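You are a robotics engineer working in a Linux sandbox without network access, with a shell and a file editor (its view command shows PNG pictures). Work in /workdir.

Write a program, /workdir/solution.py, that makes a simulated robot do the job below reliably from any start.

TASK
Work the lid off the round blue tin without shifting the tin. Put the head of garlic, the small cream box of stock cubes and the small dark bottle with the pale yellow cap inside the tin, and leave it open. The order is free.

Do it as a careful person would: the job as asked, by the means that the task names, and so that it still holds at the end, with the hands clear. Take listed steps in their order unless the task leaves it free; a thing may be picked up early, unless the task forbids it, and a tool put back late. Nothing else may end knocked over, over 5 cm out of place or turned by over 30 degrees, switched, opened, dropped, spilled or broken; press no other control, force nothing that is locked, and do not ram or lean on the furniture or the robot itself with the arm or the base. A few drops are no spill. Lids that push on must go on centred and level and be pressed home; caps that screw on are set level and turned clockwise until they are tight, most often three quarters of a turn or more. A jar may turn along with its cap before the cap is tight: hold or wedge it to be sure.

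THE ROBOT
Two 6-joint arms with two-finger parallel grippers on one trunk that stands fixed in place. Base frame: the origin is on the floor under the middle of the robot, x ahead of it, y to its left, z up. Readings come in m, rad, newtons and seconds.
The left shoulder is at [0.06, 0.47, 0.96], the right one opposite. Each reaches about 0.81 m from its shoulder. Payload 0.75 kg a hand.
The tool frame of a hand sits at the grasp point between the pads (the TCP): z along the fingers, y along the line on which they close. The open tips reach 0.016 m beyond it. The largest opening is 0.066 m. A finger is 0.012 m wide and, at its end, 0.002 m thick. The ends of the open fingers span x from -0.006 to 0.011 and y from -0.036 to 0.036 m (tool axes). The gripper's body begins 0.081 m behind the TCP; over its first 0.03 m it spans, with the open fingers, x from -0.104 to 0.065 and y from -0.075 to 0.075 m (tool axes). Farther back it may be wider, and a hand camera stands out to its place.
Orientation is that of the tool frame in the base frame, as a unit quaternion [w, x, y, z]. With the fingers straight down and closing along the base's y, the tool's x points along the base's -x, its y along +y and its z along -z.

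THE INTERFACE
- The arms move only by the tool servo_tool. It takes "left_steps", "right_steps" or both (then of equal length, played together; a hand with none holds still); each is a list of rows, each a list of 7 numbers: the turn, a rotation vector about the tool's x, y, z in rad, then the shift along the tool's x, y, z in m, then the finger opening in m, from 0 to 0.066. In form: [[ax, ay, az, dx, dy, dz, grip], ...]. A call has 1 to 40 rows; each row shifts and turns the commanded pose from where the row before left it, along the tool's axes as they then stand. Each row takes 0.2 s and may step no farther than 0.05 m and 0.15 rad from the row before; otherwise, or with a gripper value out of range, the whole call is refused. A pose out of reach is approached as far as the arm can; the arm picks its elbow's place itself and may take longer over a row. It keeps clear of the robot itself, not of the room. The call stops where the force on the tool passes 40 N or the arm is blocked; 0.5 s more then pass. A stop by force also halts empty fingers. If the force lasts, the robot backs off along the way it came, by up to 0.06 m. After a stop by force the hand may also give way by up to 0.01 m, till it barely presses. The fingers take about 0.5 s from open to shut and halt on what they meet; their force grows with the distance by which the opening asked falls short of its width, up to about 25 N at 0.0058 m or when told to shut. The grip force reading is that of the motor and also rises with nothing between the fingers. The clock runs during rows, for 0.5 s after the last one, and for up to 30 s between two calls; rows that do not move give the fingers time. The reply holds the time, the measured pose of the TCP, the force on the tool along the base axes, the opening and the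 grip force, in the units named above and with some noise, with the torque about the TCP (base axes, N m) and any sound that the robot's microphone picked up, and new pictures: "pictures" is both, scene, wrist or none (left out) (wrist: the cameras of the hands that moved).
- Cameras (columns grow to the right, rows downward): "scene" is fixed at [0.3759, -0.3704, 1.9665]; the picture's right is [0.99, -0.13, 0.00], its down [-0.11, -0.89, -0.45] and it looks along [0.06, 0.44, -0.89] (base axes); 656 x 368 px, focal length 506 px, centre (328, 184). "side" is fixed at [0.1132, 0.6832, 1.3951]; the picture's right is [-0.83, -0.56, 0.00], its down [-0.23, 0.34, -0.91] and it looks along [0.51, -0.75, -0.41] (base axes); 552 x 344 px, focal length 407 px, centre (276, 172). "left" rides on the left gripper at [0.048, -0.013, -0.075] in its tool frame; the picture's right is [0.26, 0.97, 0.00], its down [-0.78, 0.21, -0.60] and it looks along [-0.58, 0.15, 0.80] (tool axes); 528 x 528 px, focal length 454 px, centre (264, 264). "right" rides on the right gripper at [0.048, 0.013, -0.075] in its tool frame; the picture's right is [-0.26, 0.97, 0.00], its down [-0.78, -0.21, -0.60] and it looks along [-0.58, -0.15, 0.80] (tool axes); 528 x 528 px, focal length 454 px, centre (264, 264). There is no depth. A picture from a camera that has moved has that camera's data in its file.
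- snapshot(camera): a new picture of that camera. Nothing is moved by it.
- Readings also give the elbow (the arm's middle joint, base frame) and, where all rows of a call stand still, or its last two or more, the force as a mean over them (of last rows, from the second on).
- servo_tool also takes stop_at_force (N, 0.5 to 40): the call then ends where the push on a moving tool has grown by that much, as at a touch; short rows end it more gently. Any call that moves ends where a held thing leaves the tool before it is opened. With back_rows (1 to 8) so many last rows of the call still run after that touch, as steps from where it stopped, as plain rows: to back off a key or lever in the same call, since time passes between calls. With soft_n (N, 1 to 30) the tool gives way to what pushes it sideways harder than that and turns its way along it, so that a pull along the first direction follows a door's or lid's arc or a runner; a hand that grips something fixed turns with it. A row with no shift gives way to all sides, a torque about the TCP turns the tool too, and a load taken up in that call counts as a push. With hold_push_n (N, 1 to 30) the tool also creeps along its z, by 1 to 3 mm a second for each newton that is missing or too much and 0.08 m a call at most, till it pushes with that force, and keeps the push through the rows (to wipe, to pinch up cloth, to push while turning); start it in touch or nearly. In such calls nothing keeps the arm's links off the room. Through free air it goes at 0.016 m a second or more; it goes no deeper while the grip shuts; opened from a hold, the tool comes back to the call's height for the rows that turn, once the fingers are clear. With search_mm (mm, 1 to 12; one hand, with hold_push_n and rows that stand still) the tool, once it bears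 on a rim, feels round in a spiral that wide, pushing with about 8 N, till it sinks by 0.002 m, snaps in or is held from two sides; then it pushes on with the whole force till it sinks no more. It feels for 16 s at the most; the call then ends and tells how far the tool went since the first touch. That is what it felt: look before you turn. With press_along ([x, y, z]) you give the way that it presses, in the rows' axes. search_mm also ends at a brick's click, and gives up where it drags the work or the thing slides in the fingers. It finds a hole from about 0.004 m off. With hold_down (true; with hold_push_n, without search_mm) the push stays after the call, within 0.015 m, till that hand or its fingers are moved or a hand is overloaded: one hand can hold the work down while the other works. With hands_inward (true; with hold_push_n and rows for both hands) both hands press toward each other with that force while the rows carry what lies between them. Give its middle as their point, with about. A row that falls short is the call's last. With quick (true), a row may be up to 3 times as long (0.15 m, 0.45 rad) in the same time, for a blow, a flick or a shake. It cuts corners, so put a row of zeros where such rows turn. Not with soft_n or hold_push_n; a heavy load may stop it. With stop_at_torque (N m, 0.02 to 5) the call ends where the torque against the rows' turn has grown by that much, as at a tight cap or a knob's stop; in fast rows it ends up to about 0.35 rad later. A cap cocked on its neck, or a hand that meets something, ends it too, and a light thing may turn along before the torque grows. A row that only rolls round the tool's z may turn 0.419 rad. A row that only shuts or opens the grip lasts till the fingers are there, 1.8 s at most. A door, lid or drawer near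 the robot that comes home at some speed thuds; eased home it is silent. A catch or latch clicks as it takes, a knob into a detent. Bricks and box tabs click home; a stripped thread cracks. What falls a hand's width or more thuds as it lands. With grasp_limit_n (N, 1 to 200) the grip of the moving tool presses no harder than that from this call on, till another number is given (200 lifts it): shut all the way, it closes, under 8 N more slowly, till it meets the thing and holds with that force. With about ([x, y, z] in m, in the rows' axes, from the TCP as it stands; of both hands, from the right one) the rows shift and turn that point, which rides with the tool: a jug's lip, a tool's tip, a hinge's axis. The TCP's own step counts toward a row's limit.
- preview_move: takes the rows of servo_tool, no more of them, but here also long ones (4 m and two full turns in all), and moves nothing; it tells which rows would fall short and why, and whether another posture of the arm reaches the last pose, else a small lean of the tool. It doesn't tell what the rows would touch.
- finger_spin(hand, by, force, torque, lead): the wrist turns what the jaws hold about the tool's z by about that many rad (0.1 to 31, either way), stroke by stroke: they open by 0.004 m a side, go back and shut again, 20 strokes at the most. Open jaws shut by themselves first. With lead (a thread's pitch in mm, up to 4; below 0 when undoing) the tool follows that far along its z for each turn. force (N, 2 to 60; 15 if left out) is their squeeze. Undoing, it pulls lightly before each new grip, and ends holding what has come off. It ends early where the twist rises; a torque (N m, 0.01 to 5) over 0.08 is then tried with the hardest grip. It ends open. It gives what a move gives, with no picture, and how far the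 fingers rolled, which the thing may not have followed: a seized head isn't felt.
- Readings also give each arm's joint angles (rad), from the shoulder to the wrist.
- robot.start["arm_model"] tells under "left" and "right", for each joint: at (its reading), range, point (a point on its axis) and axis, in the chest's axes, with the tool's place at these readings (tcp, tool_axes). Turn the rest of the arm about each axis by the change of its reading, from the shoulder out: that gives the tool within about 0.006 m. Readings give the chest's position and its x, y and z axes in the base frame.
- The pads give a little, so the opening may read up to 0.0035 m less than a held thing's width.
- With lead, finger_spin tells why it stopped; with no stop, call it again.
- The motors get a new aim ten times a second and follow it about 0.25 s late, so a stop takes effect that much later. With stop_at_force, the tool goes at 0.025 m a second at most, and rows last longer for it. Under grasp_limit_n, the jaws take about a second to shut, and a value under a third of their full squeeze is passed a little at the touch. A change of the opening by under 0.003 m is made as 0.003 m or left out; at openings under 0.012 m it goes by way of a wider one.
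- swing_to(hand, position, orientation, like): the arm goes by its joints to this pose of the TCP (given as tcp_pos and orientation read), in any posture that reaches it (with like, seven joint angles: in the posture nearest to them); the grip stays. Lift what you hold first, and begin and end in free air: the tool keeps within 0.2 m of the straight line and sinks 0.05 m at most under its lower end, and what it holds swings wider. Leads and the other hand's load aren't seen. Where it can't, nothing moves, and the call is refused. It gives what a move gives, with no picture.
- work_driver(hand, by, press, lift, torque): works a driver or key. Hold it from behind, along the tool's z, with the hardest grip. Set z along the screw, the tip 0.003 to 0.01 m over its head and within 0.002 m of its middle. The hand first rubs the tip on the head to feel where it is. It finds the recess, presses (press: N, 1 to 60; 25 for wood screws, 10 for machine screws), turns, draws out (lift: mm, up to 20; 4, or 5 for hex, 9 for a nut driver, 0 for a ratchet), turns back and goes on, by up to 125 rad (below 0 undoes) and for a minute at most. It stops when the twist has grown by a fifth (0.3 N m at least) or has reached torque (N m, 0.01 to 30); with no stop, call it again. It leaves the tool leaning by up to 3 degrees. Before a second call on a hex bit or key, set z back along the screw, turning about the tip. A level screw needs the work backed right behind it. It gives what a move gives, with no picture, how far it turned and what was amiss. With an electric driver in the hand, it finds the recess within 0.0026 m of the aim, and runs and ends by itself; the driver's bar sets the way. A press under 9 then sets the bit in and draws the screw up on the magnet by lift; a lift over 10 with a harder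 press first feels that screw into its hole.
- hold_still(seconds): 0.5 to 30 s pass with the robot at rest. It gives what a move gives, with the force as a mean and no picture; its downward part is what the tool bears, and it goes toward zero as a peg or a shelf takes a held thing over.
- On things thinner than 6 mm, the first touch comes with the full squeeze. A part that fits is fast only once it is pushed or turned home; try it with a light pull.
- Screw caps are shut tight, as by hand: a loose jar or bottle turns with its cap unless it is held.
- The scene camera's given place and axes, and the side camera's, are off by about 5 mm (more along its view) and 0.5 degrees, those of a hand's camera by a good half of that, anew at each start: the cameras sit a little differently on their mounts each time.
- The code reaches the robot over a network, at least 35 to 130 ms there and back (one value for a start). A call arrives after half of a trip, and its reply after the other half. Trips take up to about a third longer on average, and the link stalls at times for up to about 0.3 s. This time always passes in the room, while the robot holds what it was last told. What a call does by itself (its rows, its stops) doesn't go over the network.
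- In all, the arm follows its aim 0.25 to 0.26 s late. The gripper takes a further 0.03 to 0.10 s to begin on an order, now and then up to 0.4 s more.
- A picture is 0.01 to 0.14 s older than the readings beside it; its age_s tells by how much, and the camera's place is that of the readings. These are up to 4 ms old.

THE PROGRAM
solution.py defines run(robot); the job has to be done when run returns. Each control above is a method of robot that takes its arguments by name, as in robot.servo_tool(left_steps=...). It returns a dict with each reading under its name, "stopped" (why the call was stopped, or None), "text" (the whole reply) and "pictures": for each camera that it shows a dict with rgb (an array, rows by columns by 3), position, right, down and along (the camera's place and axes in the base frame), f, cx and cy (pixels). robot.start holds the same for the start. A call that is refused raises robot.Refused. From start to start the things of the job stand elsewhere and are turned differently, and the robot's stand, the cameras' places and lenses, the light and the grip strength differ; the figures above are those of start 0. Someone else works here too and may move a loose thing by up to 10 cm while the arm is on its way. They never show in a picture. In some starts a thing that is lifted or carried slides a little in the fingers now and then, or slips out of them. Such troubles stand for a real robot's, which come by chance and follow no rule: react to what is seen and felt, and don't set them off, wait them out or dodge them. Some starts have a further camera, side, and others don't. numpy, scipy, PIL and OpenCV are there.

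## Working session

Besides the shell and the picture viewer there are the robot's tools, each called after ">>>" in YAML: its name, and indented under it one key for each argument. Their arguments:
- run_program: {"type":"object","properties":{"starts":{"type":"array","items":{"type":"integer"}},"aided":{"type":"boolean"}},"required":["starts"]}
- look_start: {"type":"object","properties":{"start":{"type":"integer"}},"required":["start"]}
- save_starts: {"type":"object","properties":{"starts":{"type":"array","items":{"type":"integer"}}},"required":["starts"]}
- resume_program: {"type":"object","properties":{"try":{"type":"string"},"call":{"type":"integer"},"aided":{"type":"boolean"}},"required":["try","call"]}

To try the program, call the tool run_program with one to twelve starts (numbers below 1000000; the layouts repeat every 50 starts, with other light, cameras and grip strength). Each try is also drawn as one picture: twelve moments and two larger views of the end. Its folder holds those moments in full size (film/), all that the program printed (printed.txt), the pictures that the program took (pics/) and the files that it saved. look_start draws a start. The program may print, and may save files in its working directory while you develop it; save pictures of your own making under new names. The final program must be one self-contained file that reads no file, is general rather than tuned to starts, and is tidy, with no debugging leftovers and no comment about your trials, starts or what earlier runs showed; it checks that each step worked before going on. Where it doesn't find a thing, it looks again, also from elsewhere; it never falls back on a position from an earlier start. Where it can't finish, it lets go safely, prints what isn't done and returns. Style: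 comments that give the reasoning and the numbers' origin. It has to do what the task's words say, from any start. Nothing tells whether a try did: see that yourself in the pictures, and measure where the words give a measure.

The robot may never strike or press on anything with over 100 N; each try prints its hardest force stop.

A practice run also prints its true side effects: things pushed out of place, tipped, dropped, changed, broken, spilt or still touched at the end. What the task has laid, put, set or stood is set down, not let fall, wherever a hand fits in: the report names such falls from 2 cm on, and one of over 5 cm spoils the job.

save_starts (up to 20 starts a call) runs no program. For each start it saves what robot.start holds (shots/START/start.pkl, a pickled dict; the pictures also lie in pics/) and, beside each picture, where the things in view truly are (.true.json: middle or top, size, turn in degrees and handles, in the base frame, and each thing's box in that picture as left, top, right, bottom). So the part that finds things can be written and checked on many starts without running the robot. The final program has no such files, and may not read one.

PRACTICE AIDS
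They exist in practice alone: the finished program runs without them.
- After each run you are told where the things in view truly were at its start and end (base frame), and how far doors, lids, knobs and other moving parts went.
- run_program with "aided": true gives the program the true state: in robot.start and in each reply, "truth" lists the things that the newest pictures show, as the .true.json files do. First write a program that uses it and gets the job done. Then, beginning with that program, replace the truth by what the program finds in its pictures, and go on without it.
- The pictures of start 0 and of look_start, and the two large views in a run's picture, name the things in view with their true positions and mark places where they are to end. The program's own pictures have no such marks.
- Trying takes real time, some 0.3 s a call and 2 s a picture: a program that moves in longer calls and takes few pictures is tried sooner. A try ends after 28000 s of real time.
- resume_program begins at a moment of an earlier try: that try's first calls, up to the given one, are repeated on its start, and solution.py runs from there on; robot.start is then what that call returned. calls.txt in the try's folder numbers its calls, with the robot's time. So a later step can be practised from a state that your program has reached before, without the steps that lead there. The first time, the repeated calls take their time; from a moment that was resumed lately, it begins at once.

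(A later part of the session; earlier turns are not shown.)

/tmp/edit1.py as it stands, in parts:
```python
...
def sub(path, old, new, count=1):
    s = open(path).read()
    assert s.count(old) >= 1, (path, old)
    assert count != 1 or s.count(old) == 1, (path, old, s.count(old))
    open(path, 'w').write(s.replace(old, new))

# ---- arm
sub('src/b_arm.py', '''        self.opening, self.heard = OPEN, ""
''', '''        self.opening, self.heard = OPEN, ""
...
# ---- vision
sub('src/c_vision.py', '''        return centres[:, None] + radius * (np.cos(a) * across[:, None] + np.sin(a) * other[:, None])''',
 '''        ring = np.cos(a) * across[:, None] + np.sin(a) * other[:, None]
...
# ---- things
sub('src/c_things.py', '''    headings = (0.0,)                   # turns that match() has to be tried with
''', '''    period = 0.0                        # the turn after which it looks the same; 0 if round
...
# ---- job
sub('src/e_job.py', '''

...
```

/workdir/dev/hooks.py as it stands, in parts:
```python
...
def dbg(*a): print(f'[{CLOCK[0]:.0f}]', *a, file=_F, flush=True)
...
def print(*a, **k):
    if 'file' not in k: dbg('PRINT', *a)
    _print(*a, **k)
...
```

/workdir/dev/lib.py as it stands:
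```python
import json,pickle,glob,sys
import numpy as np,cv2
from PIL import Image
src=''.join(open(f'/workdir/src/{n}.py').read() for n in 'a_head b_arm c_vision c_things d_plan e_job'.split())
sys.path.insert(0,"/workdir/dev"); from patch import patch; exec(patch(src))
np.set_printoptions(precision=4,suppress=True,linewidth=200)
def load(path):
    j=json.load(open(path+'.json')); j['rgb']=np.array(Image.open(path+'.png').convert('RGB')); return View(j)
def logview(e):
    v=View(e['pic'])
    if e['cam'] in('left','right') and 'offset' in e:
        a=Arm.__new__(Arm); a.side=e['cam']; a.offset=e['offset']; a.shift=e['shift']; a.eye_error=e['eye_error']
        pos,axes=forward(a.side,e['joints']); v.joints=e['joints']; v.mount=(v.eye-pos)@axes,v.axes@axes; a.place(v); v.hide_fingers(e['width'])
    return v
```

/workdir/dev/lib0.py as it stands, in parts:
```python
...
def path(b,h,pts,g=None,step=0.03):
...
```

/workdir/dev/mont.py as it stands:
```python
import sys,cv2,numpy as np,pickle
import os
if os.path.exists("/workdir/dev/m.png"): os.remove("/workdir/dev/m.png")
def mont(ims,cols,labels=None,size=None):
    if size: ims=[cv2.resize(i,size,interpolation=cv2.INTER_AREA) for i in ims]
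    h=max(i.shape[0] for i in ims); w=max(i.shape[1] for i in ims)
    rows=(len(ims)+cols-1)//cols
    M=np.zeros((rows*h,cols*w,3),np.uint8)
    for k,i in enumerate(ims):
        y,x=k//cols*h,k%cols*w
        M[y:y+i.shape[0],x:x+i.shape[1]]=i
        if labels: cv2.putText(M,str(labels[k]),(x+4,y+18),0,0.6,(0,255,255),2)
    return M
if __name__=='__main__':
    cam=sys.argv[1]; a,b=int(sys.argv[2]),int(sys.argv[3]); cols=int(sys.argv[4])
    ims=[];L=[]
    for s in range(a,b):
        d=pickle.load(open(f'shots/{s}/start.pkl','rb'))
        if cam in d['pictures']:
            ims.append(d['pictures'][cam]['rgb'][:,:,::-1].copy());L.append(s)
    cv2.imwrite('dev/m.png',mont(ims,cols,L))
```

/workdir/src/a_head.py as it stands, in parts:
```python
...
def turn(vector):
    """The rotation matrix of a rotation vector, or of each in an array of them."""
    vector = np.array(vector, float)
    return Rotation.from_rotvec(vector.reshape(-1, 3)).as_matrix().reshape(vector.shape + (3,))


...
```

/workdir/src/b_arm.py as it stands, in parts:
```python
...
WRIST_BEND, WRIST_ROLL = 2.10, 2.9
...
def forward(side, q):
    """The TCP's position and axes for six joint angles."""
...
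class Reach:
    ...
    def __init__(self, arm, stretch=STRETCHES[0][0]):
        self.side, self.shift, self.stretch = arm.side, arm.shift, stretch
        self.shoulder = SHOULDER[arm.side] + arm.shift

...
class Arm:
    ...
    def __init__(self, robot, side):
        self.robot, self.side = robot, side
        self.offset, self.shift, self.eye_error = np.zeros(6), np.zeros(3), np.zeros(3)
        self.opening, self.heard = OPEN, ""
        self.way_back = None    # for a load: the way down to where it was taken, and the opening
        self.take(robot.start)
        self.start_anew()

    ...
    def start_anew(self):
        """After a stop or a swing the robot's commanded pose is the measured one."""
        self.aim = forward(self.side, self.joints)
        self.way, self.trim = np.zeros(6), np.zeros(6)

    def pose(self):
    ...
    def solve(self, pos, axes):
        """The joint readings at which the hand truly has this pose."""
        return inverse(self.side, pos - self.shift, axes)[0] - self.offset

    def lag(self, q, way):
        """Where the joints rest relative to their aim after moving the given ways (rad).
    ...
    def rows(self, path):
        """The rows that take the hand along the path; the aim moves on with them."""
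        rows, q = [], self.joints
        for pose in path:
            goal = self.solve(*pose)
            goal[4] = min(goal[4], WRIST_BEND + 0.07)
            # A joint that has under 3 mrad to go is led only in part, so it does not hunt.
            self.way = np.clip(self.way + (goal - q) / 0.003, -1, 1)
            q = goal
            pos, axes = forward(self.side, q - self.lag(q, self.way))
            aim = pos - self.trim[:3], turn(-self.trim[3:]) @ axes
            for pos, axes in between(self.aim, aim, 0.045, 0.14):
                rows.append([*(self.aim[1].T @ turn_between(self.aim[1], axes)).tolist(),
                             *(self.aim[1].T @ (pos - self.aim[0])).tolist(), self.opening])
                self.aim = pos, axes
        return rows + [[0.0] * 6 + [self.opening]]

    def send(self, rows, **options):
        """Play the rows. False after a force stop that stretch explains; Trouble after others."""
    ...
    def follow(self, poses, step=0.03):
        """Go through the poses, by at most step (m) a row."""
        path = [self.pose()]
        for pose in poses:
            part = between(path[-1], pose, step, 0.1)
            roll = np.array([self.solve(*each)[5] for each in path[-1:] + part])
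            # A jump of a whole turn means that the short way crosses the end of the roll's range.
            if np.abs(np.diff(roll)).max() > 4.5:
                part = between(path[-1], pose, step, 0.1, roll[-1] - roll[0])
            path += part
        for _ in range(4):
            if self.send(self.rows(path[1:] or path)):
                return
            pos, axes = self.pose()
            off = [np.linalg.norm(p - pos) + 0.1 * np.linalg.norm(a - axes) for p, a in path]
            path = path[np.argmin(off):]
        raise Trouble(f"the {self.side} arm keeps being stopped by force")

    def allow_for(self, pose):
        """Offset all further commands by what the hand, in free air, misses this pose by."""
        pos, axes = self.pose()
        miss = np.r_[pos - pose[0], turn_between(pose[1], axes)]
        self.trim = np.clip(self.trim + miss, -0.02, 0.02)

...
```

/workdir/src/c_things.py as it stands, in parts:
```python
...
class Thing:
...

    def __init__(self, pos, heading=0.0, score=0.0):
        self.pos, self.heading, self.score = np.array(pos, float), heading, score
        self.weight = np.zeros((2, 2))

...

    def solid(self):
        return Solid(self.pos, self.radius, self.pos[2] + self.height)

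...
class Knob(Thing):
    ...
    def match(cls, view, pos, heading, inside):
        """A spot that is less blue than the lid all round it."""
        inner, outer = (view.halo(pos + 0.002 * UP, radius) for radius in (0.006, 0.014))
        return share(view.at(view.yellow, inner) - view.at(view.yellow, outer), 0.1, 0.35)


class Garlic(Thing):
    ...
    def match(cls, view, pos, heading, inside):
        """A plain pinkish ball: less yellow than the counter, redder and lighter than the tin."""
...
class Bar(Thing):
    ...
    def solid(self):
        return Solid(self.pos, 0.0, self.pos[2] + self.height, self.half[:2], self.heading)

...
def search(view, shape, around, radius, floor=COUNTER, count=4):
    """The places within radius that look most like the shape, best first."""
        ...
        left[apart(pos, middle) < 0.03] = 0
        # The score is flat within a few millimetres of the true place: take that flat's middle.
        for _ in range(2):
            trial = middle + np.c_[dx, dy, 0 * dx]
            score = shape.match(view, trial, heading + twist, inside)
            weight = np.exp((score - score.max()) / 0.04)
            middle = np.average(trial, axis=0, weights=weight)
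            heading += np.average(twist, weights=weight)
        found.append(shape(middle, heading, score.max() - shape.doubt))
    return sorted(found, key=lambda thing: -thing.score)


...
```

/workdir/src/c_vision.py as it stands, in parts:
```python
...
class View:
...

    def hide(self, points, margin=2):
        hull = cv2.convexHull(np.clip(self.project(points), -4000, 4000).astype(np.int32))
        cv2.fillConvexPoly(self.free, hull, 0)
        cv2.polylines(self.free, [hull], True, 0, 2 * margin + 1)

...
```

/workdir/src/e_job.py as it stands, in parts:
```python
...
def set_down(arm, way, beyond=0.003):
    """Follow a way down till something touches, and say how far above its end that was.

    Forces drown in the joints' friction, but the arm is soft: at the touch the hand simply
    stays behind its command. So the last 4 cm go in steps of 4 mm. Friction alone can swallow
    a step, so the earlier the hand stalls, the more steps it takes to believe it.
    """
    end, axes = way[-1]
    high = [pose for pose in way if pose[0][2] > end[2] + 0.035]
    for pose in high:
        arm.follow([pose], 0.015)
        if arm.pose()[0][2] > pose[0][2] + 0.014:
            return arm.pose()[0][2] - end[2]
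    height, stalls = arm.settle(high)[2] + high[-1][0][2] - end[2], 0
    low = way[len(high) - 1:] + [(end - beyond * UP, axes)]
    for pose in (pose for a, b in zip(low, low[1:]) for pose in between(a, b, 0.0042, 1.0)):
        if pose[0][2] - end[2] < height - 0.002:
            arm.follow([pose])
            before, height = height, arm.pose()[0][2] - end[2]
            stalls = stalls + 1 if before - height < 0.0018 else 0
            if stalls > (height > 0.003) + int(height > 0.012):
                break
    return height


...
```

View /workdir/runs/022_start152/film.png

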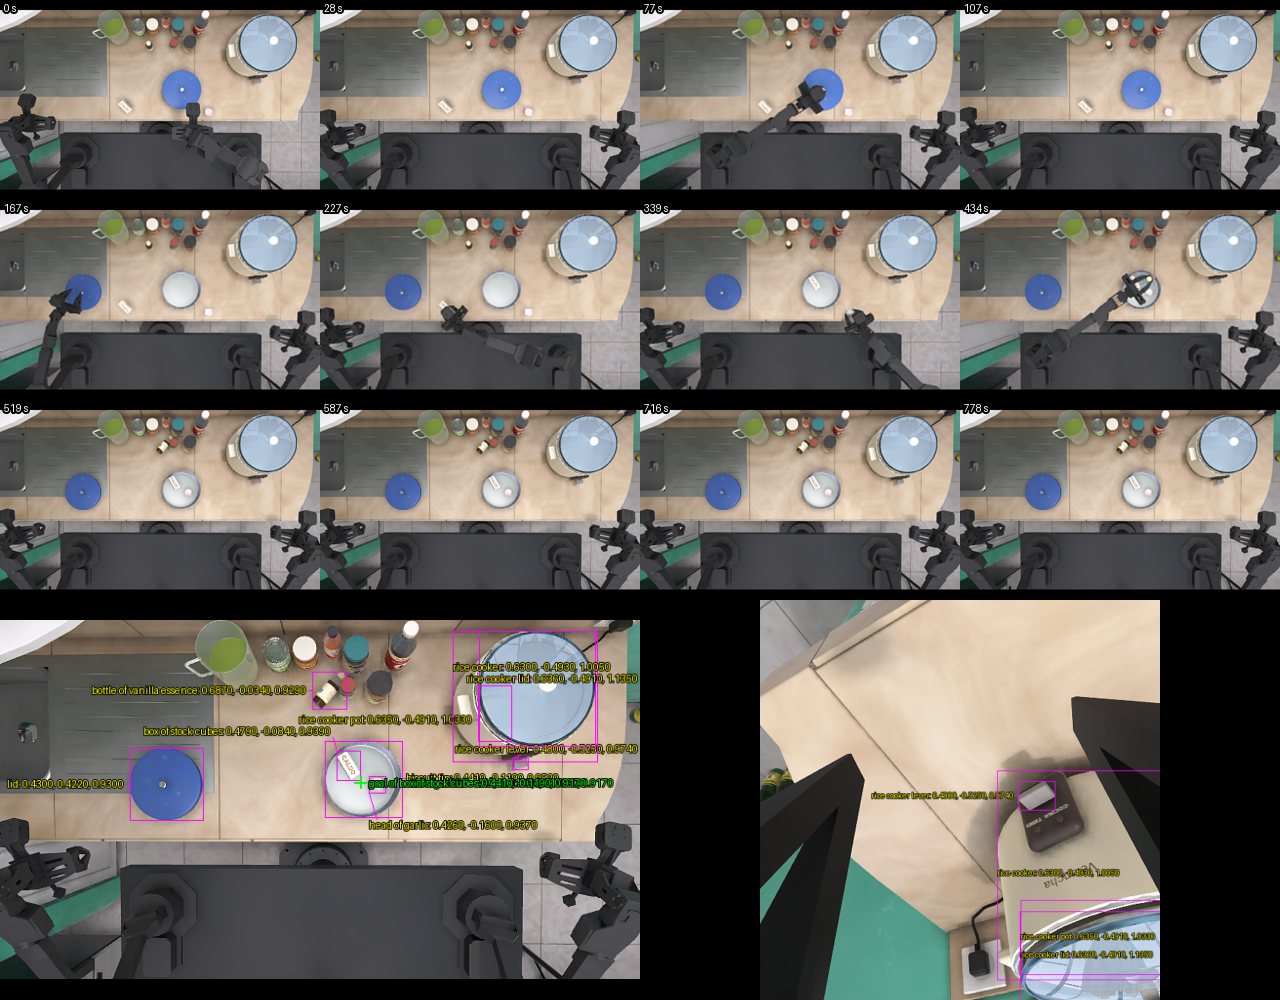

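```bash
cd /workdir; sed -n 310,412p runs/022_start152/dbg.txt | cut -c1-200; cat dev/ml.py
```

```text
[427]   go l [ 646.2   67.8 1125.6] tilt 66 err [ 1.5  0.7 -2.8] [-0.3 -0.2  0.3] trim [-3.  -2.4  3.8] w 0.0206
[430]   go l [ 484.8 -143.2 1123.2] tilt 79 err [-0.3  1.3 -1.8] [ 0.6 -0.1  0.3] trim [-3.  -2.4  3.8] w 0.0206
[432]   go l [ 484.8 -143.2 1055.2] tilt 69 err [-0.  -3.   0.1] [-0.4 -0.1 -0.5] trim [-3.3 -1.1  2. ] w 0.0206
[432] INJECT small bottle
[434]   go l [ 484.8 -143.2 1123.2] tilt 79 err [ 2.8 -1.2 -4.8] [ 0.3 -0.   0.1] trim [-3.3 -1.1  2. ] w 0.0206
[434] PRINT Trouble with the small bottle: the way down into the tin is blocked for the small bottle.
[435]   go l [ 487.6 -144.4 1125.6] tilt 80 err [-1.1 -0.1  8.5] [-0.8 -0.6 -0.3] trim [-3.3 -1.1  2. ] w 0.0206
[440]   go l [ 646.2   67.8 1125.6] tilt 66 err [ 2.2  0.6 -0.6] [-0.8 -0.1 -0.3] trim [-3.3 -1.1  2. ] w 0.0206
[441]   go l [ 654.    61.7 1103.6] tilt 67 err [ 1.5 -0.8  4.7] [-1.1 -0.5 -0.4] trim [-3.3 -1.1  2. ] w 0.0206
[442]   go l [ 663.2   54.5 1073.6] tilt 66 err [ 1.6 -2.3 -5.2] [-0.6  0.4 -0.4] trim [-3.3 -1.1  2. ] w 0.0206
[444]   go l [ 663.2   54.5 1073.6] tilt 65 err [-1.8  0.3 -1.3] [ 0.2  0.4 -0.1] trim [-1.7 -3.3 -3.2] w 0.0206
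[445]   go l [ 664.2   53.8 1069.9] tilt 66 err [-0.6 -0.1  2.1] [-0.1 -0.1 -0. ] trim [-1.7 -3.3 -3.2] w 0.0206
[446]   go l [ 665.1   53.  1066.1] tilt 66 err [-0.  -0.   0.9] [-0.  -0.1  0.1] trim [-1.7 -3.3 -3.2] w 0.0206
[447]   go l [ 666.1   52.3 1062.4] tilt 66 err [0.1 0.2 0.8] [ 0.1 -0.1  0.2] trim [-1.7 -3.3 -3.2] w 0.0206
[448]   go l [ 667.1   51.5 1058.6] tilt 66 err [-0.1  0.8 -0.4] [0.3 0.1 0.3] trim [-1.7 -3.3 -3.2] w 0.0206
[449]   go l [ 668.    50.7 1054.9] tilt 66 err [-0.2  0.6 -0.7] [0.3 0.2 0.2] trim [-1.7 -3.3 -3.2] w 0.0206
[450]   go l [ 669.    50.  1051.1] tilt 66 err [-0.   0.3 -0.1] [ 0.2 -0.   0.1] trim [-1.7 -3.3 -3.2] w 0.0206
[452]   go l [ 670.    49.2 1047.4] tilt 65 err [ 0.1  0.2 -3.5] [0.5 0.3 0.1] trim [-1.7 -3.3 -3.2] w 0.0206
[453]   go l [ 671.3   48.3 1039.6] tilt 66 err [ 0.5 -0.4 -1.8] [0.4 0.1 0. ] trim [-1.7 -3.3 -3.2] w 0.0206
[454]   go l [ 671.6   48.2 1035.6] tilt 66 err [1.8 0.6 3. ] [-0.2 -0.3  0.2] trim [-1.7 -3.3 -3.2] w 0.0206
[455]   go l [ 672.    48.1 1031.6] tilt 66 err [1.3 0.8 6. ] [-0.1 -0.2  0.1] trim [-1.7 -3.3 -3.2] w 0.0206
[456]   go l [ 672.3   48.  1027.6] tilt 67 err [ 1.6  0.4 12.1] [-0.5 -0.8  0.3] trim [-1.7 -3.3 -3.2] w 0.0206
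[456] DOWN 28.2 () ('foot', np.float64(24.0), 'tilt', 1) w 0.0206
[457]   go l [ 673.9   48.3 1039.7] tilt 67 err [-0.2 -0.6  5.3] [-0.3 -0.2 -0.2] trim [-1.7 -3.3 -3.2] w 0.0206
[458]   grip l 0.048 0.0476
[460]   go l [ 646.2   67.8 1125.6] tilt 66 err [-0.3  1.   2.3] [-0.2  0.2  0.1] trim [-1.7 -3.3 -3.2] w 0.0476
[464]   go l [ 270.  520. 1170.] tilt 9 err [ 0.5  2.9 -1.4] [-1.4 -0.2  0.2] trim [-1.7 -3.3 -3.2] w 0.0476
[465]   grip l 0.066 0.0658
[465]   tin 43 1.0 [-0.1  0.7  0. ] blue 0.0
[465]   see 43 Bottle 0.5 [(0.22, [116.2, -192.4]), (0.17, [-166.8, -487.4])]
[465]   see 43 LyingBottle 0.5 [(0.81, [-1.9, 0.7]), (0.22, [34.8, -29.7]), (0.15, [-185.8, -536.3])]
[472]   go r [ 501.7 -294.1 1190. ] tilt 28 err [-1.   3.1  0.2] [0.3 0.2 0.1] trim [ 3.4 -3.7 -2.2] w 0.0658
[472]   see 44 Bottle 0.12 [(0.16, [2.7, -79.9])]
[472]   see 44 LyingBottle 0.12 [(0.28, [-12.7, -9.5]), (0.22, [-24.5, -72.8]), (0.21, [8.1, 48.2])]
[477]   go r [ 270. -520. 1170.] tilt 8 err [-4.1  1.5  3.2] [ 0.8  0.  -0.1] trim [ 3.4 -3.7 -2.2] w 0.0658
[478]   go l [ 362.8  377.5 1201.6] tilt 6 err [ 0.9  1.6 -4.3] [-0.3 -0.1  0.4] trim [-1.7 -3.3 -3.2] w 0.0658
[478]   see 45 Bottle 0.5 []
[478]   see 45 LyingBottle 0.5 [(0.09, [43.5, 323.0])]
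[484]   go l [ 372.8  235.2 1201.6] tilt 6 err [0.8 1.  5.1] [-0.1 -0.4  0.4] trim [-1.7 -3.3 -3.2] w 0.0658
[484]   see 46 Bottle 0.5 [(0.6, [-91.1, 69.4]), (0.31, [56.7, 99.8]), (0.27, [2.0, 179.2])]
[484]   see 46 LyingBottle 0.5 [(0.69, [-2.7, 4.3]), (0.42, [49.8, -68.3]), (0.3, [44.4, -108.0])]
[489]   go l [ 351.   125.1 1190. ] tilt 15 err [1.8 1.9 3.5] [ 0.  -0.3  0.4] trim [-1.7 -3.3 -3.2] w 0.0658
[489]   see 47 Bottle 0.5 [(0.46, [-100.0, 53.5]), (0.4, [9.7, 38.4]), (0.26, [17.5, -160.4])]
[489]   see 47 LyingBottle 0.5 [(0.65, [0.7, 3.5]), (0.31, [-33.7, -47.0]), (0.25, [52.2, -100.7])]
[496]   go l [ 270.  520. 1170.] tilt 9 err [-0.8  5.1 -3.8] [-1.3 -0.2  0.3] trim [-1.7 -3.3 -3.2] w 0.0658
[498]   go r [ 365.1 -326.9 1201.6] tilt 6 err [-2.1  4.6  0. ] [-0.  -0.   0.1] trim [ 3.4 -3.7 -2.2] w 0.0658
[498]   see 48 Bottle 0.5 [(0.64, [-7.2, -196.1]), (0.24, [-294.3, -168.4]), (0.22, [82.9, -150.3])]
[498]   see 48 LyingBottle 0.5 [(0.41, [82.3, -174.4]), (0.41, [28.0, -91.8]), (0.34, [-24.3, -128.7])]
[504]   go r [ 368.5 -185.8 1191.8] tilt 9 err [-1.5  5.1 -5.3] [-0.2  0.1  0.2] trim [ 3.4 -3.7 -2.2] w 0.0658
[504]   see 49 Bottle 0.5 [(0.41, [-24.2, -78.2]), (0.37, [-88.9, -14.2]), (0.36, [-284.9, -139.4])]
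[504]   see 49 LyingBottle 0.5 [(0.51, [-4.3, -34.1]), (0.45, [8.5, 22.7]), (0.43, [-22.4, -9.1])]
[510]   go r [ 520.3 -367.3 1190. ] tilt 21 err [-1.2  3.   2.1] [ 0.2  0.3 -0. ] trim [ 3.4 -3.7 -2.2] w 0.0658
[510]   see 50 Bottle 0.12 [(0.64, [11.2, -208.6]), (0.33, [39.8, -127.5])]
[510]   see 50 LyingBottle 0.12 [(0.39, [10.9, -137.7]), (0.25, [-55.0, -85.6]), (0.19, [18.1, -78.5])]
[512]   go r [ 581.3 -271.9 1096.8] tilt 23 err [ 0.2  2.6 -2.7] [0.2 0.3 0. ] trim [ 3.4 -3.7 -2.2] w 0.0658
[512]   see 51 Bottle 0.12 [(0.63, [-1.2, -197.3]), (0.24, [86.7, -150.0])]
[512]   see 51 LyingBottle 0.12 [(0.41, [81.0, -169.3]), (0.31, [10.0, -141.1]), (0.29, [-67.3, -161.4])]
[512] PICK small bottle right cost 0.0 gap 90.0 open 48.0 err [   8.7 -198.6   36. ]
[515]   go r [ 644.6 -255.1 1060.5] tilt 43 err [-0.5  1.3 -2.3] [0.  0.4 0.2] trim [ 3.4 -3.7 -2.2] w 0.0658
[515]   see 52 Bottle 0.02 [(0.67, [-13.8, -202.9])]
[515] PRINT Trouble with the small bottle: the small bottle is no longer where it was seen.
[519]   go r [ 270. -520. 1170.] tilt 9 err [-1.1  0.9  6. ] [ 1.  -0.8  0.1] trim [ 2.9 -2.3 -4.4] w 0.0658
[519]   tin 53 1.0 [-0.1  0.7  0. ] blue 0.0
[519]   see 53 Bottle 0.5 [(0.21, [116.2, -192.4]), (0.17, [-166.7, -487.5])]
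[519]   see 53 LyingBottle 0.5 [(0.81, [-1.9, 0.7]), (0.23, [34.9, -29.7]), (0.14, [-184.9, -538.8])]
[526]   go r [ 501.7 -294.1 1190. ] tilt 28 err [-1.6  2.8  2.7] [ 0.1 -0.4 -0.3] trim [ 2.9 -2.3 -4.4] w 0.0658
[526]   see 54 Bottle 0.12 [(0.17, [2.8, -79.5])]
[526]   see 54 LyingBottle 0.12 [(0.31, [19.8, -86.2]), (0.26, [-9.0, -10.3]), (0.21, [8.4, 48.8])]
[530]   go r [ 270. -520. 1170.] tilt 9 err [-2.6  2.6  2.5] [ 0.7 -0.2  0.1] trim [ 2.9 -2.3 -4.4] w 0.0658
[532]   go l [ 362.8  377.5 1201.6] tilt 6 err [ 2.5  2.1 -2.2] [-0.4  0.1  0.2] trim [-1.7 -3.3 -3.2] w 0.0658
[532]   see 55 Bottle 0.5 []
[532]   see 55 LyingBottle 0.5 [(0.08, [44.3, 322.8])]
[538]   go l [ 372.8  235.2 1201.6] tilt 6 err [1.6 4.3 2.3] [-0.2 -0.2  0.5] trim [-1.7 -3.3 -3.2] w 0.0658
[538]   see 56 Bottle 0.5 [(0.61, [-91.2, 70.0]), (0.35, [15.8, 51.9]), (0.27, [1.8, 179.7])]
[538]   see 56 LyingBottle 0.5 [(0.64, [-2.1, 4.7]), (0.33, [50.4, -68.8]), (0.32, [58.6, 93.2])]
[543]   go l [ 351.   125.1 1190. ] tilt 15 err [-0.6  4.6  3.9] [-0.  -0.6  0.5] trim [-1.7 -3.3 -3.2] w 0.0658
[543]   see 57 Bottle 0.5 [(0.55, [-99.3, 53.4]), (0.37, [9.4, 38.0]), (0.36, [-227.8, 6.0])]
[543]   see 57 LyingBottle 0.5 [(0.65, [1.2, 2.7]), (0.29, [-114.9, -73.8]), (0.29, [-33.0, -47.2])]
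[550]   go l [ 270.  520. 1170.] tilt 9 err [ 2.1  5.  -5.1] [-1.4 -0.2  0.2] trim [-1.7 -3.3 -3.2] w 0.0658
[552]   go r [ 365.1 -326.9 1201.6] tilt 6 err [-2.1  2.6 -0.4] [-0.  -0.3 -0.1] trim [ 2.9 -2.3 -4.4] w 0.0658
[552]   see 58 Bottle 0.5 [(0.67, [-7.8, -196.3]), (0.22, [-294.1, -168.3]), (0.16, [83.6, -150.1])]
[552]   see 58 LyingBottle 0.5 [(0.41, [82.4, -174.3]), (0.38, [28.2, -91.5]), (0.35, [14.4, -133.8])]
[558]   go r [ 368.5 -185.8 1191.8] tilt 9 err [-2.3  0.8 -2.2] [ 0.1 -0.3 -0. ] trim [ 2.9 -2.3 -4.4] w 0.0658
[558]   see 59 Bottle 0.5 [(0.39, [-88.5, -14.2]), (0.38, [-24.3, -78.3]), (0.34, [-284.8, -140.3])]
[558]   see 59 LyingBottle 0.5 [(0.54, [-3.8, -33.7]), (0.43, [7.9, 23.1]), (0.34, [-21.8, -8.8])]
[564]   go r [ 519.9 -367.4 1190. ] tilt 22 err [-3.5 -0.4  5.7] [ 0.2 -0.3 -0.2] trim [ 2.9 -2.3 -4.4] w 0.0658
[564]   see 60 Bottle 0.12 [(0.67, [11.6, -209.0]), (0.28, [39.7, -127.9])]
[564]   see 60 LyingBottle 0.12 [(0.39, [10.7, -138.0]), (0.29, [76.5, -165.6]), (0.2, [17.8, -78.6])]
[566]   go r [ 581.7 -272.2 1096.8] tilt 23 err [ 1.9 -0.5  5.8] [ 0.1 -0.5 -0.1] trim [ 2.9 -2.3 -4.4] w 0.0658
[566]   see 61 Bottle 0.12 [(0.64, [1.3, -197.0]), (0.28, [85.1, -149.2])]
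[566]   see 61 LyingBottle 0.12 [(0.41, [82.5, -175.6]), (0.39, [7.2, -143.1]), (0.25, [-66.0, -159.8])]
[566] PICK small bottle right cost 0.0 gap 90.0 open 48.0 err [   9.8 -198.6   36. ]
[569]   go r [ 645.6 -255.1 1060.5] tilt 43 err [-1.2  0.5  0. ] [ 0.2 -0.2 -0.1] trim [ 2.9 -2.3 -4.4] w 0.0658
[569]   see 62 Bottle 0.02 [(0.66, [-13.6, -202.5])]
[570]   grip r 0.048 0.0478
[573]   go r [ 701.6 -233.7 1013.8] tilt 43 err [ 1.4 -1.9  4.8] [ 0.2 -0.3  0.4] trim [ 1.8 -1.8 -4.4] w 0.0478
[575]   go r [ 701.6 -233.7 1013.8] tilt 43 err [-3.8 -2.6 -2.7] [-0.4  0.2 -0.5] trim [ 3.2 -3.7  0.4] w 0.0478
[577]   go r [ 701.6 -233.7 1013.8] tilt 43 err [2.2 3.4 1.4] [0.1 0.1 0.4] trim [-0.6 -6.2 -2.3] w 0.0478
[578]   grip r 0.0 0.0
[579]   go r [ 703.9 -230.3 1015.6] tilt 43 err [2.5 2.2 1.5] [0.  0.1 0.4] trim [-0.6 -6.2 -2.3] w 0.0
[580]   grip r 0.048 0.0476
[582]   go r [ 645.6 -255.1 1060.5] tilt 43 err [ 2.8  3.2 -1.3] [ 0.1 -0.   0.3] trim [-0.6 -6.2 -2.3] w 0.0476
[582] PRINT Trouble with the small bottle: the fingers shut to 0 mm, not on the small bottle.
import sys,pickle,cv2,glob
from mont import mont
# usage: ml.py cols scale filter run...   (filter: comma list of tag parts or #index)
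cols=int(sys.argv[1]); sc=float(sys.argv[2]); flt=sys.argv[3].split(',')
ims=[];lab=[]
for r in sys.argv[4:]:
  for d in sorted(glob.glob(f'runs/{r}')):
    L=pickle.load(open(f'{d}/log.pkl','rb'))
    for i,e in enumerate(L):
        if any((f in e['tag']+' '+e['cam']) or f==f'#{i}' or f==f'#{i-len(L)}' for f in flt):
            ims.append(cv2.resize(e['pic']['rgb'][:,:,::-1],None,fx=sc,fy=sc,interpolation=cv2.INTER_AREA)); lab.append(f"{d.split('start')[1]}:{i} {e['cam'][0]}")
cv2.imwrite('dev/m.png',mont(ims,cols,lab))
print(len(ims))
```

```bash
cd /workdir; python dev/ml.py 3 0.85 '#44,#46,#47,#50,#51,#52' 022_start152
```

```text
6
```

View /workdir/dev/m.png

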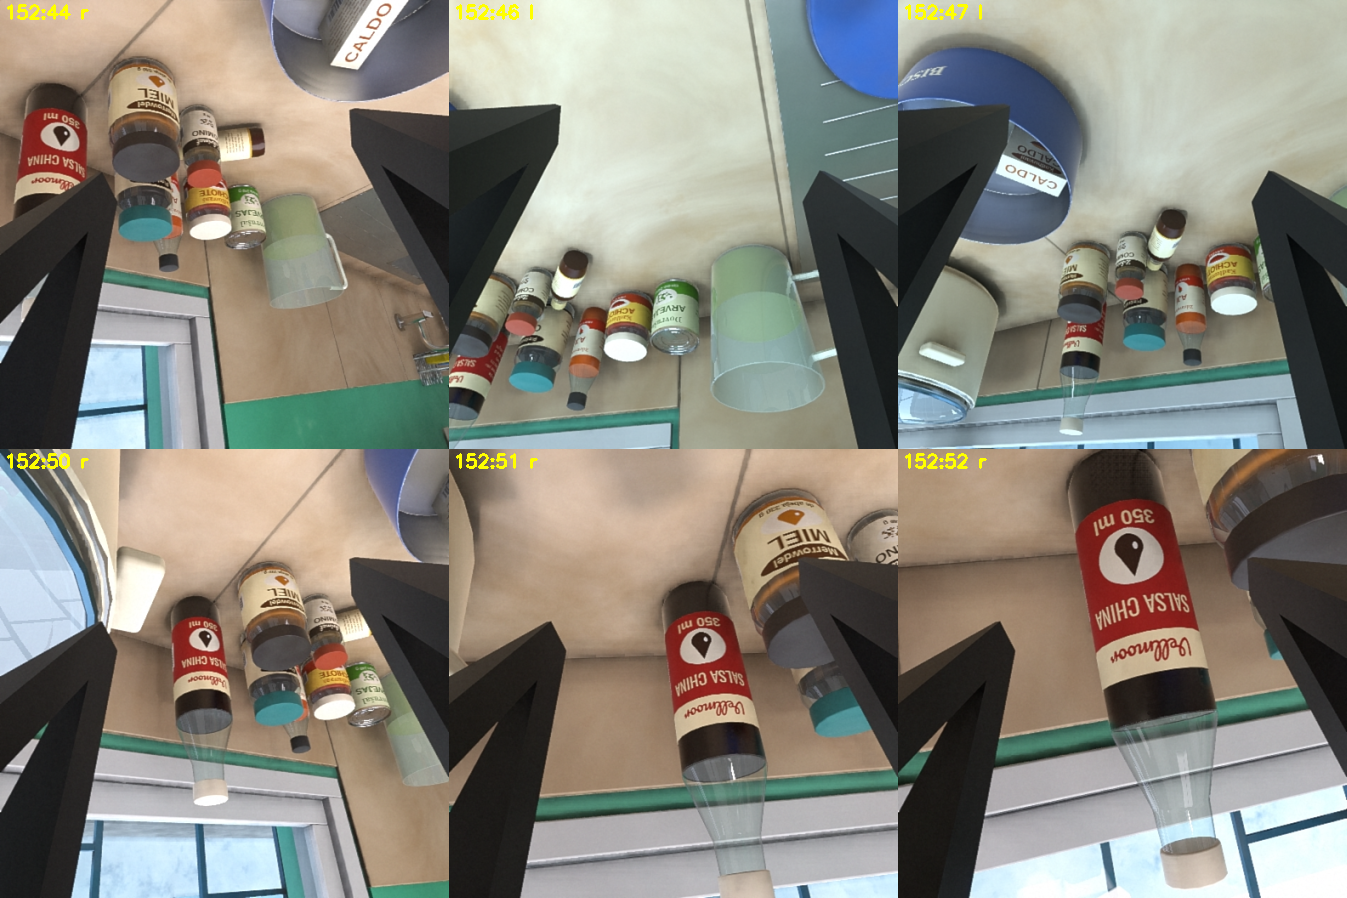

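```bash
cd /workdir; cat > /tmp/t_st.py <<'EOF'
import sys; sys.path.insert(0,'/workdir/dev')
from lib import *
M=pickle.load(open('/workdir/runs/022_start152/moves.pkl','rb'))
for m in M:
    if 440<m['clock']<457.5:
        print(round(m['clock'],1),m['n'],'dq',((m['q']-m['q0'])*1000).round(1),'q-aim',((m['q']-m['aim'])*1000).round(1),'way',m['way'].round(1), 'z',round(forward(m['side'],m['q'])[0][2]*1000,1))
EOF
python /tmp/t_st.py
cat > /tmp/t_conf.py <<'EOF'
import re,glob,pickle,ast,numpy as np
from collections import defaultdict
S=defaultdict(list)
for r in sorted(glob.glob('/workdir/runs/02[0-2]_*')):
    prev=None
    for l in open(r+'/dbg.txt'):
        m=re.match(r'\[(\d+)\]\s+see (\d+) (\w+) ([\d.]+) (.*)',l)
        if not m or m[4] not in('0.12','0.02'): continue
        try: v=ast.literal_eval(m[5])
        except: continue
        t=[x for x in v if np.hypot(*x[1])<25]
        if not t or m[3] not in('Box','Garlic','Bottle'): continue
        S[m[3],m[4],'score'].append(t[0][0])
        if prev and prev[0]==m[3] and int(m[2])==prev[1]+1: S[m[3],m[4],'d'].append(np.hypot(*(np.array(t[0][1])-prev[2])))
        prev=m[3],int(m[2]),np.array(t[0][1])
for k,v in sorted(S.items()):
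    v=np.sort(v); print(k,len(v),v[:6].round(2) if k[2]=='score' else v[::-1][:6].round(1),'median',np.median(v).round(2))
EOF
python /tmp/t_conf.py
```

```text
440.8 3 dq [ -2.  42. -14.  21. -33. -26.] q-aim [  0.9 -14.8  13.9  -4.   -7.1  -9.8] way [-1.  1. -1.  1. -1. -1.] z 1113.7
442.2 4 dq [ -2.  68.  -1.  37. -43. -45.] q-aim [ -1.1  -2.7  -0.4  -3.8  -1.1 -11.1] way [-1.   1.   0.8  1.  -1.  -1. ] z 1073.6
444.4 8 dq [ -3. -19.  19.  15.  10.  -4.] q-aim [-1.9 -9.1 17.5 -8.5 -0.3 -6.9] way [-1.   1.   0.1  1.  -1.  -1. ] z 1077.4
445.4 2 dq [  0.  10. -12.   9.  -5. -10.] q-aim [ -2.5  -5.3  13.6  -4.9   1.2 -10.6] way [-0.7  1.  -1.   1.  -1.  -1. ] z 1077.0
446.4 2 dq [  0.   9.   0.  11.  -7. -11.] q-aim [ -3.1  -2.5   7.9   0.3   0.7 -14.8] way [-0.5  1.  -0.5  1.  -1.  -1. ] z 1072.1
447.4 2 dq [ 0.  7.  0.  8. -5. -8.] q-aim [ -3.6  -1.8   1.4   2.3   2.  -15.9] way [-0.3  1.   0.2  1.  -1.  -1. ] z 1068.1
448.4 2 dq [ 0.  7.  0.  4.  0. -4.] q-aim [ -4.2  -1.3  -5.1   1.1   8.1 -12.9] way [-0.   1.   0.9  0.8 -1.  -1. ] z 1063.2
449.4 2 dq [ 0.  7.  0.  3. -6. -5.] q-aim [ -4.8  -1.   -5.9  -2.4   8.  -11.3] way [ 0.2  1.   1.   1.  -1.  -1. ] z 1059.2
450.5 2 dq [  0.   7.   0.   9. -10.  -9.] q-aim [ -5.4  -0.9  -5.6   0.9   3.8 -13.7] way [ 0.5  1.   1.   1.  -1.  -1. ] z 1056.0
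451.5 2 dq [ 0. 11.  0.  4. -4. -3.] q-aim [ -6.    3.   -5.   -0.8   5.4 -10.1] way [ 0.7  1.   1.   1.  -1.  -1. ] z 1048.7
452.6 2 dq [  0.  12.   0.  14. -14. -16.] q-aim [ -6.9   5.7 -13.4  -3.    6.4  -6.9] way [ 1.  1.  1.  1. -1. -1.] z 1042.7
453.6 2 dq [  3.   0.   3.   8. -12. -14.] q-aim [ -4.2  33.6 -18.2  -4.3   3.6  -9.6] way [ 1.  -0.3  1.   1.  -1.  -1. ] z 1043.5
454.6 2 dq [ 0.  0.  2. -1.  0.  0.] q-aim [ -2.9  39.8 -24.4 -15.7  12.7   2.9] way [ 0.4 -0.7  1.   1.  -1.  -1. ] z 1042.5
455.5 2 dq [ -1.   0.   0.  19.  -8. -21.] q-aim [ -2.7  22.4 -32.8  -8.5  13.6  -4.1] way [-0.1 -0.1  1.   1.  -1.  -1. ] z 1044.5
456.6 2 dq [  0.  -2. -11. -14.   5.  14.] q-aim [ -3.4  21.9 -15.7 -15.7   5.4   1. ] way [-0.1 -0.1  1.   1.  -1.  -1. ] z 1049.9
('Bottle', '0.02', 'd') 26 [18.3 14.8 14.6 13.7 10.8  8.5] median 5.25
('Bottle', '0.02', 'score') 26 [0.27 0.34 0.43 0.47 0.47 0.48] median 0.56
('Bottle', '0.12', 'd') 26 [4.6 4.6 4.5 3.7 3.7 3.6] median 2.67
('Bottle', '0.12', 'score') 52 [0.53 0.58 0.67 0.71 0.74 0.77] median 0.99
('Box', '0.02', 'd') 27 [10.3  9.   8.1  5.3  3.4  2.9] median 1.79
('Box', '0.02', 'score') 27 [0.85 0.87 0.9  1.   1.   1.  ] median 1.0
('Box', '0.12', 'd') 28 [2.6 2.2 2.1 2.1 1.8 1.7] median 1.06
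('Box', '0.12', 'score') 56 [0.99 1.   1.   1.   1.   1.  ] median 1.0
('Garlic', '0.02', 'd') 26 [23.8 22.6 22.4 20.6 19.8 19.1] median 10.77
('Garlic', '0.02', 'score') 26 [0.45 0.47 0.61 0.64 0.65 0.65] median 0.88
('Garlic', '0.12', 'd') 33 [4.2 4.  3.6 3.4 3.1 3. ] median 1.77
('Garlic', '0.12', 'score') 66 [0.66 0.68 0.74 0.75 0.75 0.75] median 0.9
```

```bash
cd /workdir; cat > /tmp/t_ck.py <<'EOF'
import sys; sys.path.insert(0,'/workdir/dev')
from lib import *
L=pickle.load(open('/workdir/runs/022_start152/log.pkl','rb'))
last=None
for i,e in enumerate(L):
    t=e['T'].get('rice cooker')
    if t and (t['centre'],t.get('turn'))!=last:
        last=(t['centre'],t.get('turn')); print(i,e['clock'],e['tag'],t)
for r in sorted(glob.glob('/workdir/runs/02[0-2]_*')):
    M=pickle.load(open(r+'/moves.pkl','rb')); run=0; out=[]
    seq=[]
    for m in M:
        if m['n']==2 and not m['grip']:
            dz=(forward(m['side'],m['q'])[0][2]-forward(m['side'],m['q0'])[0][2])*1000
            seq.append((dz,m['way'][1]))
        else:
            if len(seq)>5:
                bad=[(k-len(seq),round(d,1),round(w,1)) for k,(d,w) in enumerate(seq[:-3]) if d>-1.8]
                if bad: out.append(bad)
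            seq=[]
    print(r[-12:],[[(a,float(b),float(c)) for a,b,c in o] for o in out])
EOF
python /tmp/t_ck.py
```

```text
0 3.2 get_ready>locate_lid>overlook>scene {'name': 'rice cooker', 'centre': [0.634, -0.491, 1.005], 'size': [0.316, 0.28, 0.19], 'yaw': -82.0, 'tilt': 0, 'foot_top_z': [0.91, 1.1]}
63 586.9 attempt>bring>overlook>scene {'name': 'rice cooker', 'centre': [0.631, -0.493, 1.005], 'size': [0.316, 0.28, 0.19], 'yaw': -79.0, 'tilt': 0, 'foot_top_z': [0.91, 1.1]}
73 652.2 attempt>bring>overlook>scene {'name': 'rice cooker', 'centre': [0.63, -0.493, 1.005], 'size': [0.316, 0.28, 0.19], 'yaw': -78.0, 'tilt': 0, 'foot_top_z': [0.91, 1.1]}
020_start100 [[(-10, -1.2, -1.0)], [(-12, -1.1, 1.0), (-6, -0.9, -1.0)], [(-12, -1.7, 1.0)]]
020_start102 [[(-12, 0.0, 0.5), (-8, -1.4, 0.7)], [(-8, 0.0, 1.0)]]
020_start103 [[(-5, -1.6, 1.0)], [(-6, -1.7, 1.0)]]
020_start108 [[(-6, -1.7, 1.0)]]
020_start110 [[(-5, -1.0, -0.0)]]
020_start111 [[(-9, -0.8, 0.6)], [(-11, -1.8, 1.0)]]
020_start112 [[(-9, -0.0, 0.7)], [(-9, -0.1, 1.0)]]
020_start114 [[(-9, -1.2, 1.0), (-7, -0.7, 1.0)], [(-6, -0.9, 0.5)]]
/020_start65 [[(-5, -1.2, 1.0)], [(-11, 0.5, 1.0)]]
/020_start66 [[(-10, -1.0, 1.0)], [(-4, -0.5, 1.0)]]
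021_start104 [[(-4, -1.0, 1.0)], [(-10, -1.0, -1.0), (-8, -1.5, -1.0), (-7, -1.4, -1.0)]]
021_start107 [[(-9, -1.2, 1.0)], [(-11, -1.2, 0.5)]]
021_start111 [[(-8, -0.6, 0.4)]]
021_start112 [[(-11, -0.8, 0.5), (-6, 0.0, 0.5), (-4, -0.2, -1.0)], [(-9, -0.8, -1.0), (-7, -0.9, -1.0)]]
021_start117 [[(-9, -1.4, -0.1)], [(-10, -0.5, 1.0), (-8, -1.6, 1.0), (-6, -0.7, 1.0)]]
021_start152 [[(-5, -1.6, -1.0)], [(-12, -1.7, 0.8), (-4, -0.9, 1.0)], [(-4, -1.5, 1.0)], [(-12, -1.2, -0.1), (-11, -1.2, -0.3), (-9, -0.2, 0.1)]]
021_start153 []
021_start158 [[(-12, 0.0, 1.0), (-9, -1.4, 1.0)], [(-7, -1.4, 1.0)]]
022_start104 [[(-6, 0.7, -0.9)], [(-9, 0.9, 1.0), (-6, 0.3, 1.0), (-4, 1.5, 1.0)], [(-10, -0.8, 1.0)], [(-6, -0.8, 0.7)]]
022_start152 [[(-12, -0.7, -0.1), (-9, -0.8, 0.6), (-6, -0.3, 1.0)], [(-8, -1.6, -1.0)], [(-16, -0.8, 0.6), (-6, -1.3, 1.0)], [(-12, -0.3, 1.0), (-4, 0.8, -0.3)]]
022_start158 [[(-4, -1.8, -1.0)], [(-5, -0.8, 1.0)], [(-8, -1.2, -0.6), (-7, -0.9, -0.8)], [(-9, -1.3, 1.0)], [(-12, -0.0, 1.0), (-8, 0.1, 1.0)]]
```

```bash
cd /workdir; cat > /tmp/edit2.py <<'EOF'
exec(open('/tmp/edit1.py').read().split('# ---- arm')[0])
sub('src/b_arm.py', '''        self.aim = forward(self.side, self.joints)
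        self.way, self.trim = np.zeros(6), np.zeros(6)
''', '''        self.goal, self.aim = self.joints, forward(self.side, self.joints)
        self.way, self.trim = np.zeros(6), np.zeros(6)
''')
sub('src/b_arm.py', '''        rows, q = [], self.joints
        for pose in path:
            goal = self.solve(*pose)
            goal[4] = min(goal[4], WRIST_BEND + 0.07)
            # A joint that has under 3 mrad to go is led only in part, so it does not hunt.
            self.way = np.clip(self.way + (goal - q) / 0.003, -1, 1)
            q = goal
            pos, axes = forward(self.side, q - self.lag(q, self.way))
''', '''        rows = []
        for pose in path:
            q = self.solve(*pose)
            q[4] = min(q[4], WRIST_BEND + 0.07)
            # A joint that has under 3 mrad to go is led only in part, so it does not hunt.
            self.way, self.goal = np.clip(self.way + (q - self.goal) / 0.003, -1, 1), q
            pos, axes = forward(self.side, q - self.lag(q, self.way))
''')
sub('src/b_arm.py', '''        for _ in range(4):
            if self.send(self.rows(path[1:] or path)):
''', '''        for _ in range(4):
            self.goal = self.joints
            if self.send(self.rows(path[1:] or path)):
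''')
sub('src/b_arm.py', '''    def allow_for(self, pose):''', '''    def creep(self, pose):
        """Take a small step on from the last command rather than from where the hand is. A joint
        that has run ahead so keeps its lead; turned round, that would stall the hand."""
        if not self.send(self.rows([pose])):
            self.follow([pose])

    def allow_for(self, pose):''')
sub('src/e_job.py', '''            arm.follow([pose])
            before, height''', '''            arm.creep(pose)
            before, height''')

s = open('src/c_things.py').read()
a = s.index('    def __init__(self, pos, heading=0.0, score=0.0):'); b = s.index('    def solid(self):')
s = s[:a] + '''    def __init__(self, pos, heading=0.0, score=0.0, error=np.eye(2) * 0.003 ** 2):
        """error is the covariance of the place on the counter."""
        self.pos, self.heading, self.score, self.error = np.array(pos, float), heading, score, error

    def misfit(self, seen):
        """How many standard deviations a sighting is off; endless for another shape or turn."""
        twist = (seen.heading - self.heading) % self.period if self.period else 0.0
        if type(seen) is not type(self) or min(twist, self.period - twist) > 0.2:
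            return np.inf
        off = (seen.pos - self.pos)[:2]
        return np.sqrt(off @ np.linalg.solve(self.error + seen.error, off))

    def merge(self, seen):
        """Take a sighting in, each with the weight that its error gives it."""
        gain = self.error @ np.linalg.inv(self.error + seen.error)
        self.pos[:2] += gain @ (seen.pos - self.pos)[:2]
        self.heading, self.error = seen.heading, self.error - gain @ self.error

''' + s[b:]
open('src/c_things.py', 'w').write(s)
sub('src/c_things.py', '''        found.append(shape(middle, heading, score.max() - shape.doubt))''',
 '''        found.append(shape(middle, heading, score.max() - shape.doubt, view.error(middle)))''')
sub('src/c_vision.py', '''    def hide(self, points, margin=2):''', '''    def error(self, point):
        """The covariance of a place that was found at a known height. Across the view it is good
        to a hundredth of the distance; along it, 5 mm in height count the more the flatter it is."""
        line = point - self.eye
        ahead = line[:2] / (np.linalg.norm(line[:2]) + 1e-9)
        across = 0.01 * np.linalg.norm(line)
        along = across + 0.005 * np.linalg.norm(line[:2]) / abs(line[2])
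        return np.eye(2) * across ** 2 + np.outer(ahead, ahead) * (along ** 2 - across ** 2)

    def hide(self, points, margin=2):''')
EOF
python /tmp/edit2.py
cat > dev/t30.py <<'EOF'
"""misfit of true pairs (far/near, then closest) replayed from logs"""
import sys; sys.path.insert(0,'/workdir/dev')
from lib import *
from collections import defaultdict
TN=dict(zip((Box,Garlic,Bottle),('box of stock cubes','head of garlic','bottle of vanilla essence')))
S=defaultdict(list)
for r in sorted(glob.glob('/workdir/runs/'+sys.argv[1])):
    L=pickle.load(open(r+'/log.pkl','rb'))
    for i,e in enumerate(L):
        if e['tag'].endswith('pick_up') and 'confirm' in L[i-1]['tag'] and 'confirm' in L[i-2]['tag'] and L[i-1]['cam']==e['cam']:
            vs=[logview(x) for x in L[i-2:i+1]]
            hand=vs[2].hand[0]
            c=[(np.linalg.norm(np.array(L[i-1]['T'][n]['centre'])-hand),sh,n) for sh,n in TN.items() if n in L[i-1]['T']]
            if not c: continue
            d,sh,n=min(c,key=lambda x:x[0]); t=np.array(L[i-1]['T'][n]['centre'])
            if d>0.13 or L[i-1]['T'][n]['tilt']>60: continue
            a,b=[(search(v,sh,t,0.04,count=1) or [None])[0] for v in vs[:2]]
            if a is None or b is None: continue
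            S[sh.__name__,'pair'].append(a.misfit(b)); a.merge(b)
            if n in e['T'] and np.linalg.norm(e['T'][n]['centre']-t)<0.002:
                s=search(vs[2],sh,a.pos,0.02,count=1)
                S[sh.__name__,'close'].append(a.misfit(s[0]) if s else 99)
for k,v in sorted(S.items()): print(k,len(v),np.sort(v)[::-1][:8].round(1),np.median(v).round(1))
L=pickle.load(open('/workdir/runs/022_start152/log.pkl','rb'))
for i in (50,60):
    a,b,c=[search(logview(e),Bottle,np.array([.70,-.235,0]),0.03,count=1)[0] for e in L[i:i+3]]
    print('false',a.misfit(b),(a.merge(b),a.misfit(c))[1])
EOF
python dev/t30.py '02[0-2]_*'
```

```text
('Bottle', 'close') 26 [1.5 1.5 1.4 1.3 1.2 1.  1.  0.9] 0.7
('Bottle', 'pair') 26 [0.8 0.6 0.6 0.6 0.6 0.5 0.5 0.4] 0.4
('Box', 'close') 27 [0.7 0.7 0.6 0.6 0.6 0.5 0.5 0.5] 0.4
('Box', 'pair') 28 [0.5 0.4 0.4 0.3 0.3 0.2 0.2 0.2] 0.2
('Garlic', 'close') 24 [3.5 2.1 1.1 1.  0.9 0.9 0.9 0.9] 0.7
('Garlic', 'pair') 29 [0.5 0.5 0.4 0.4 0.4 0.4 0.4 0.3] 0.3
false 3.035681041695121 2.7345950636774883
false 2.904844363053764 2.781543456466595
```

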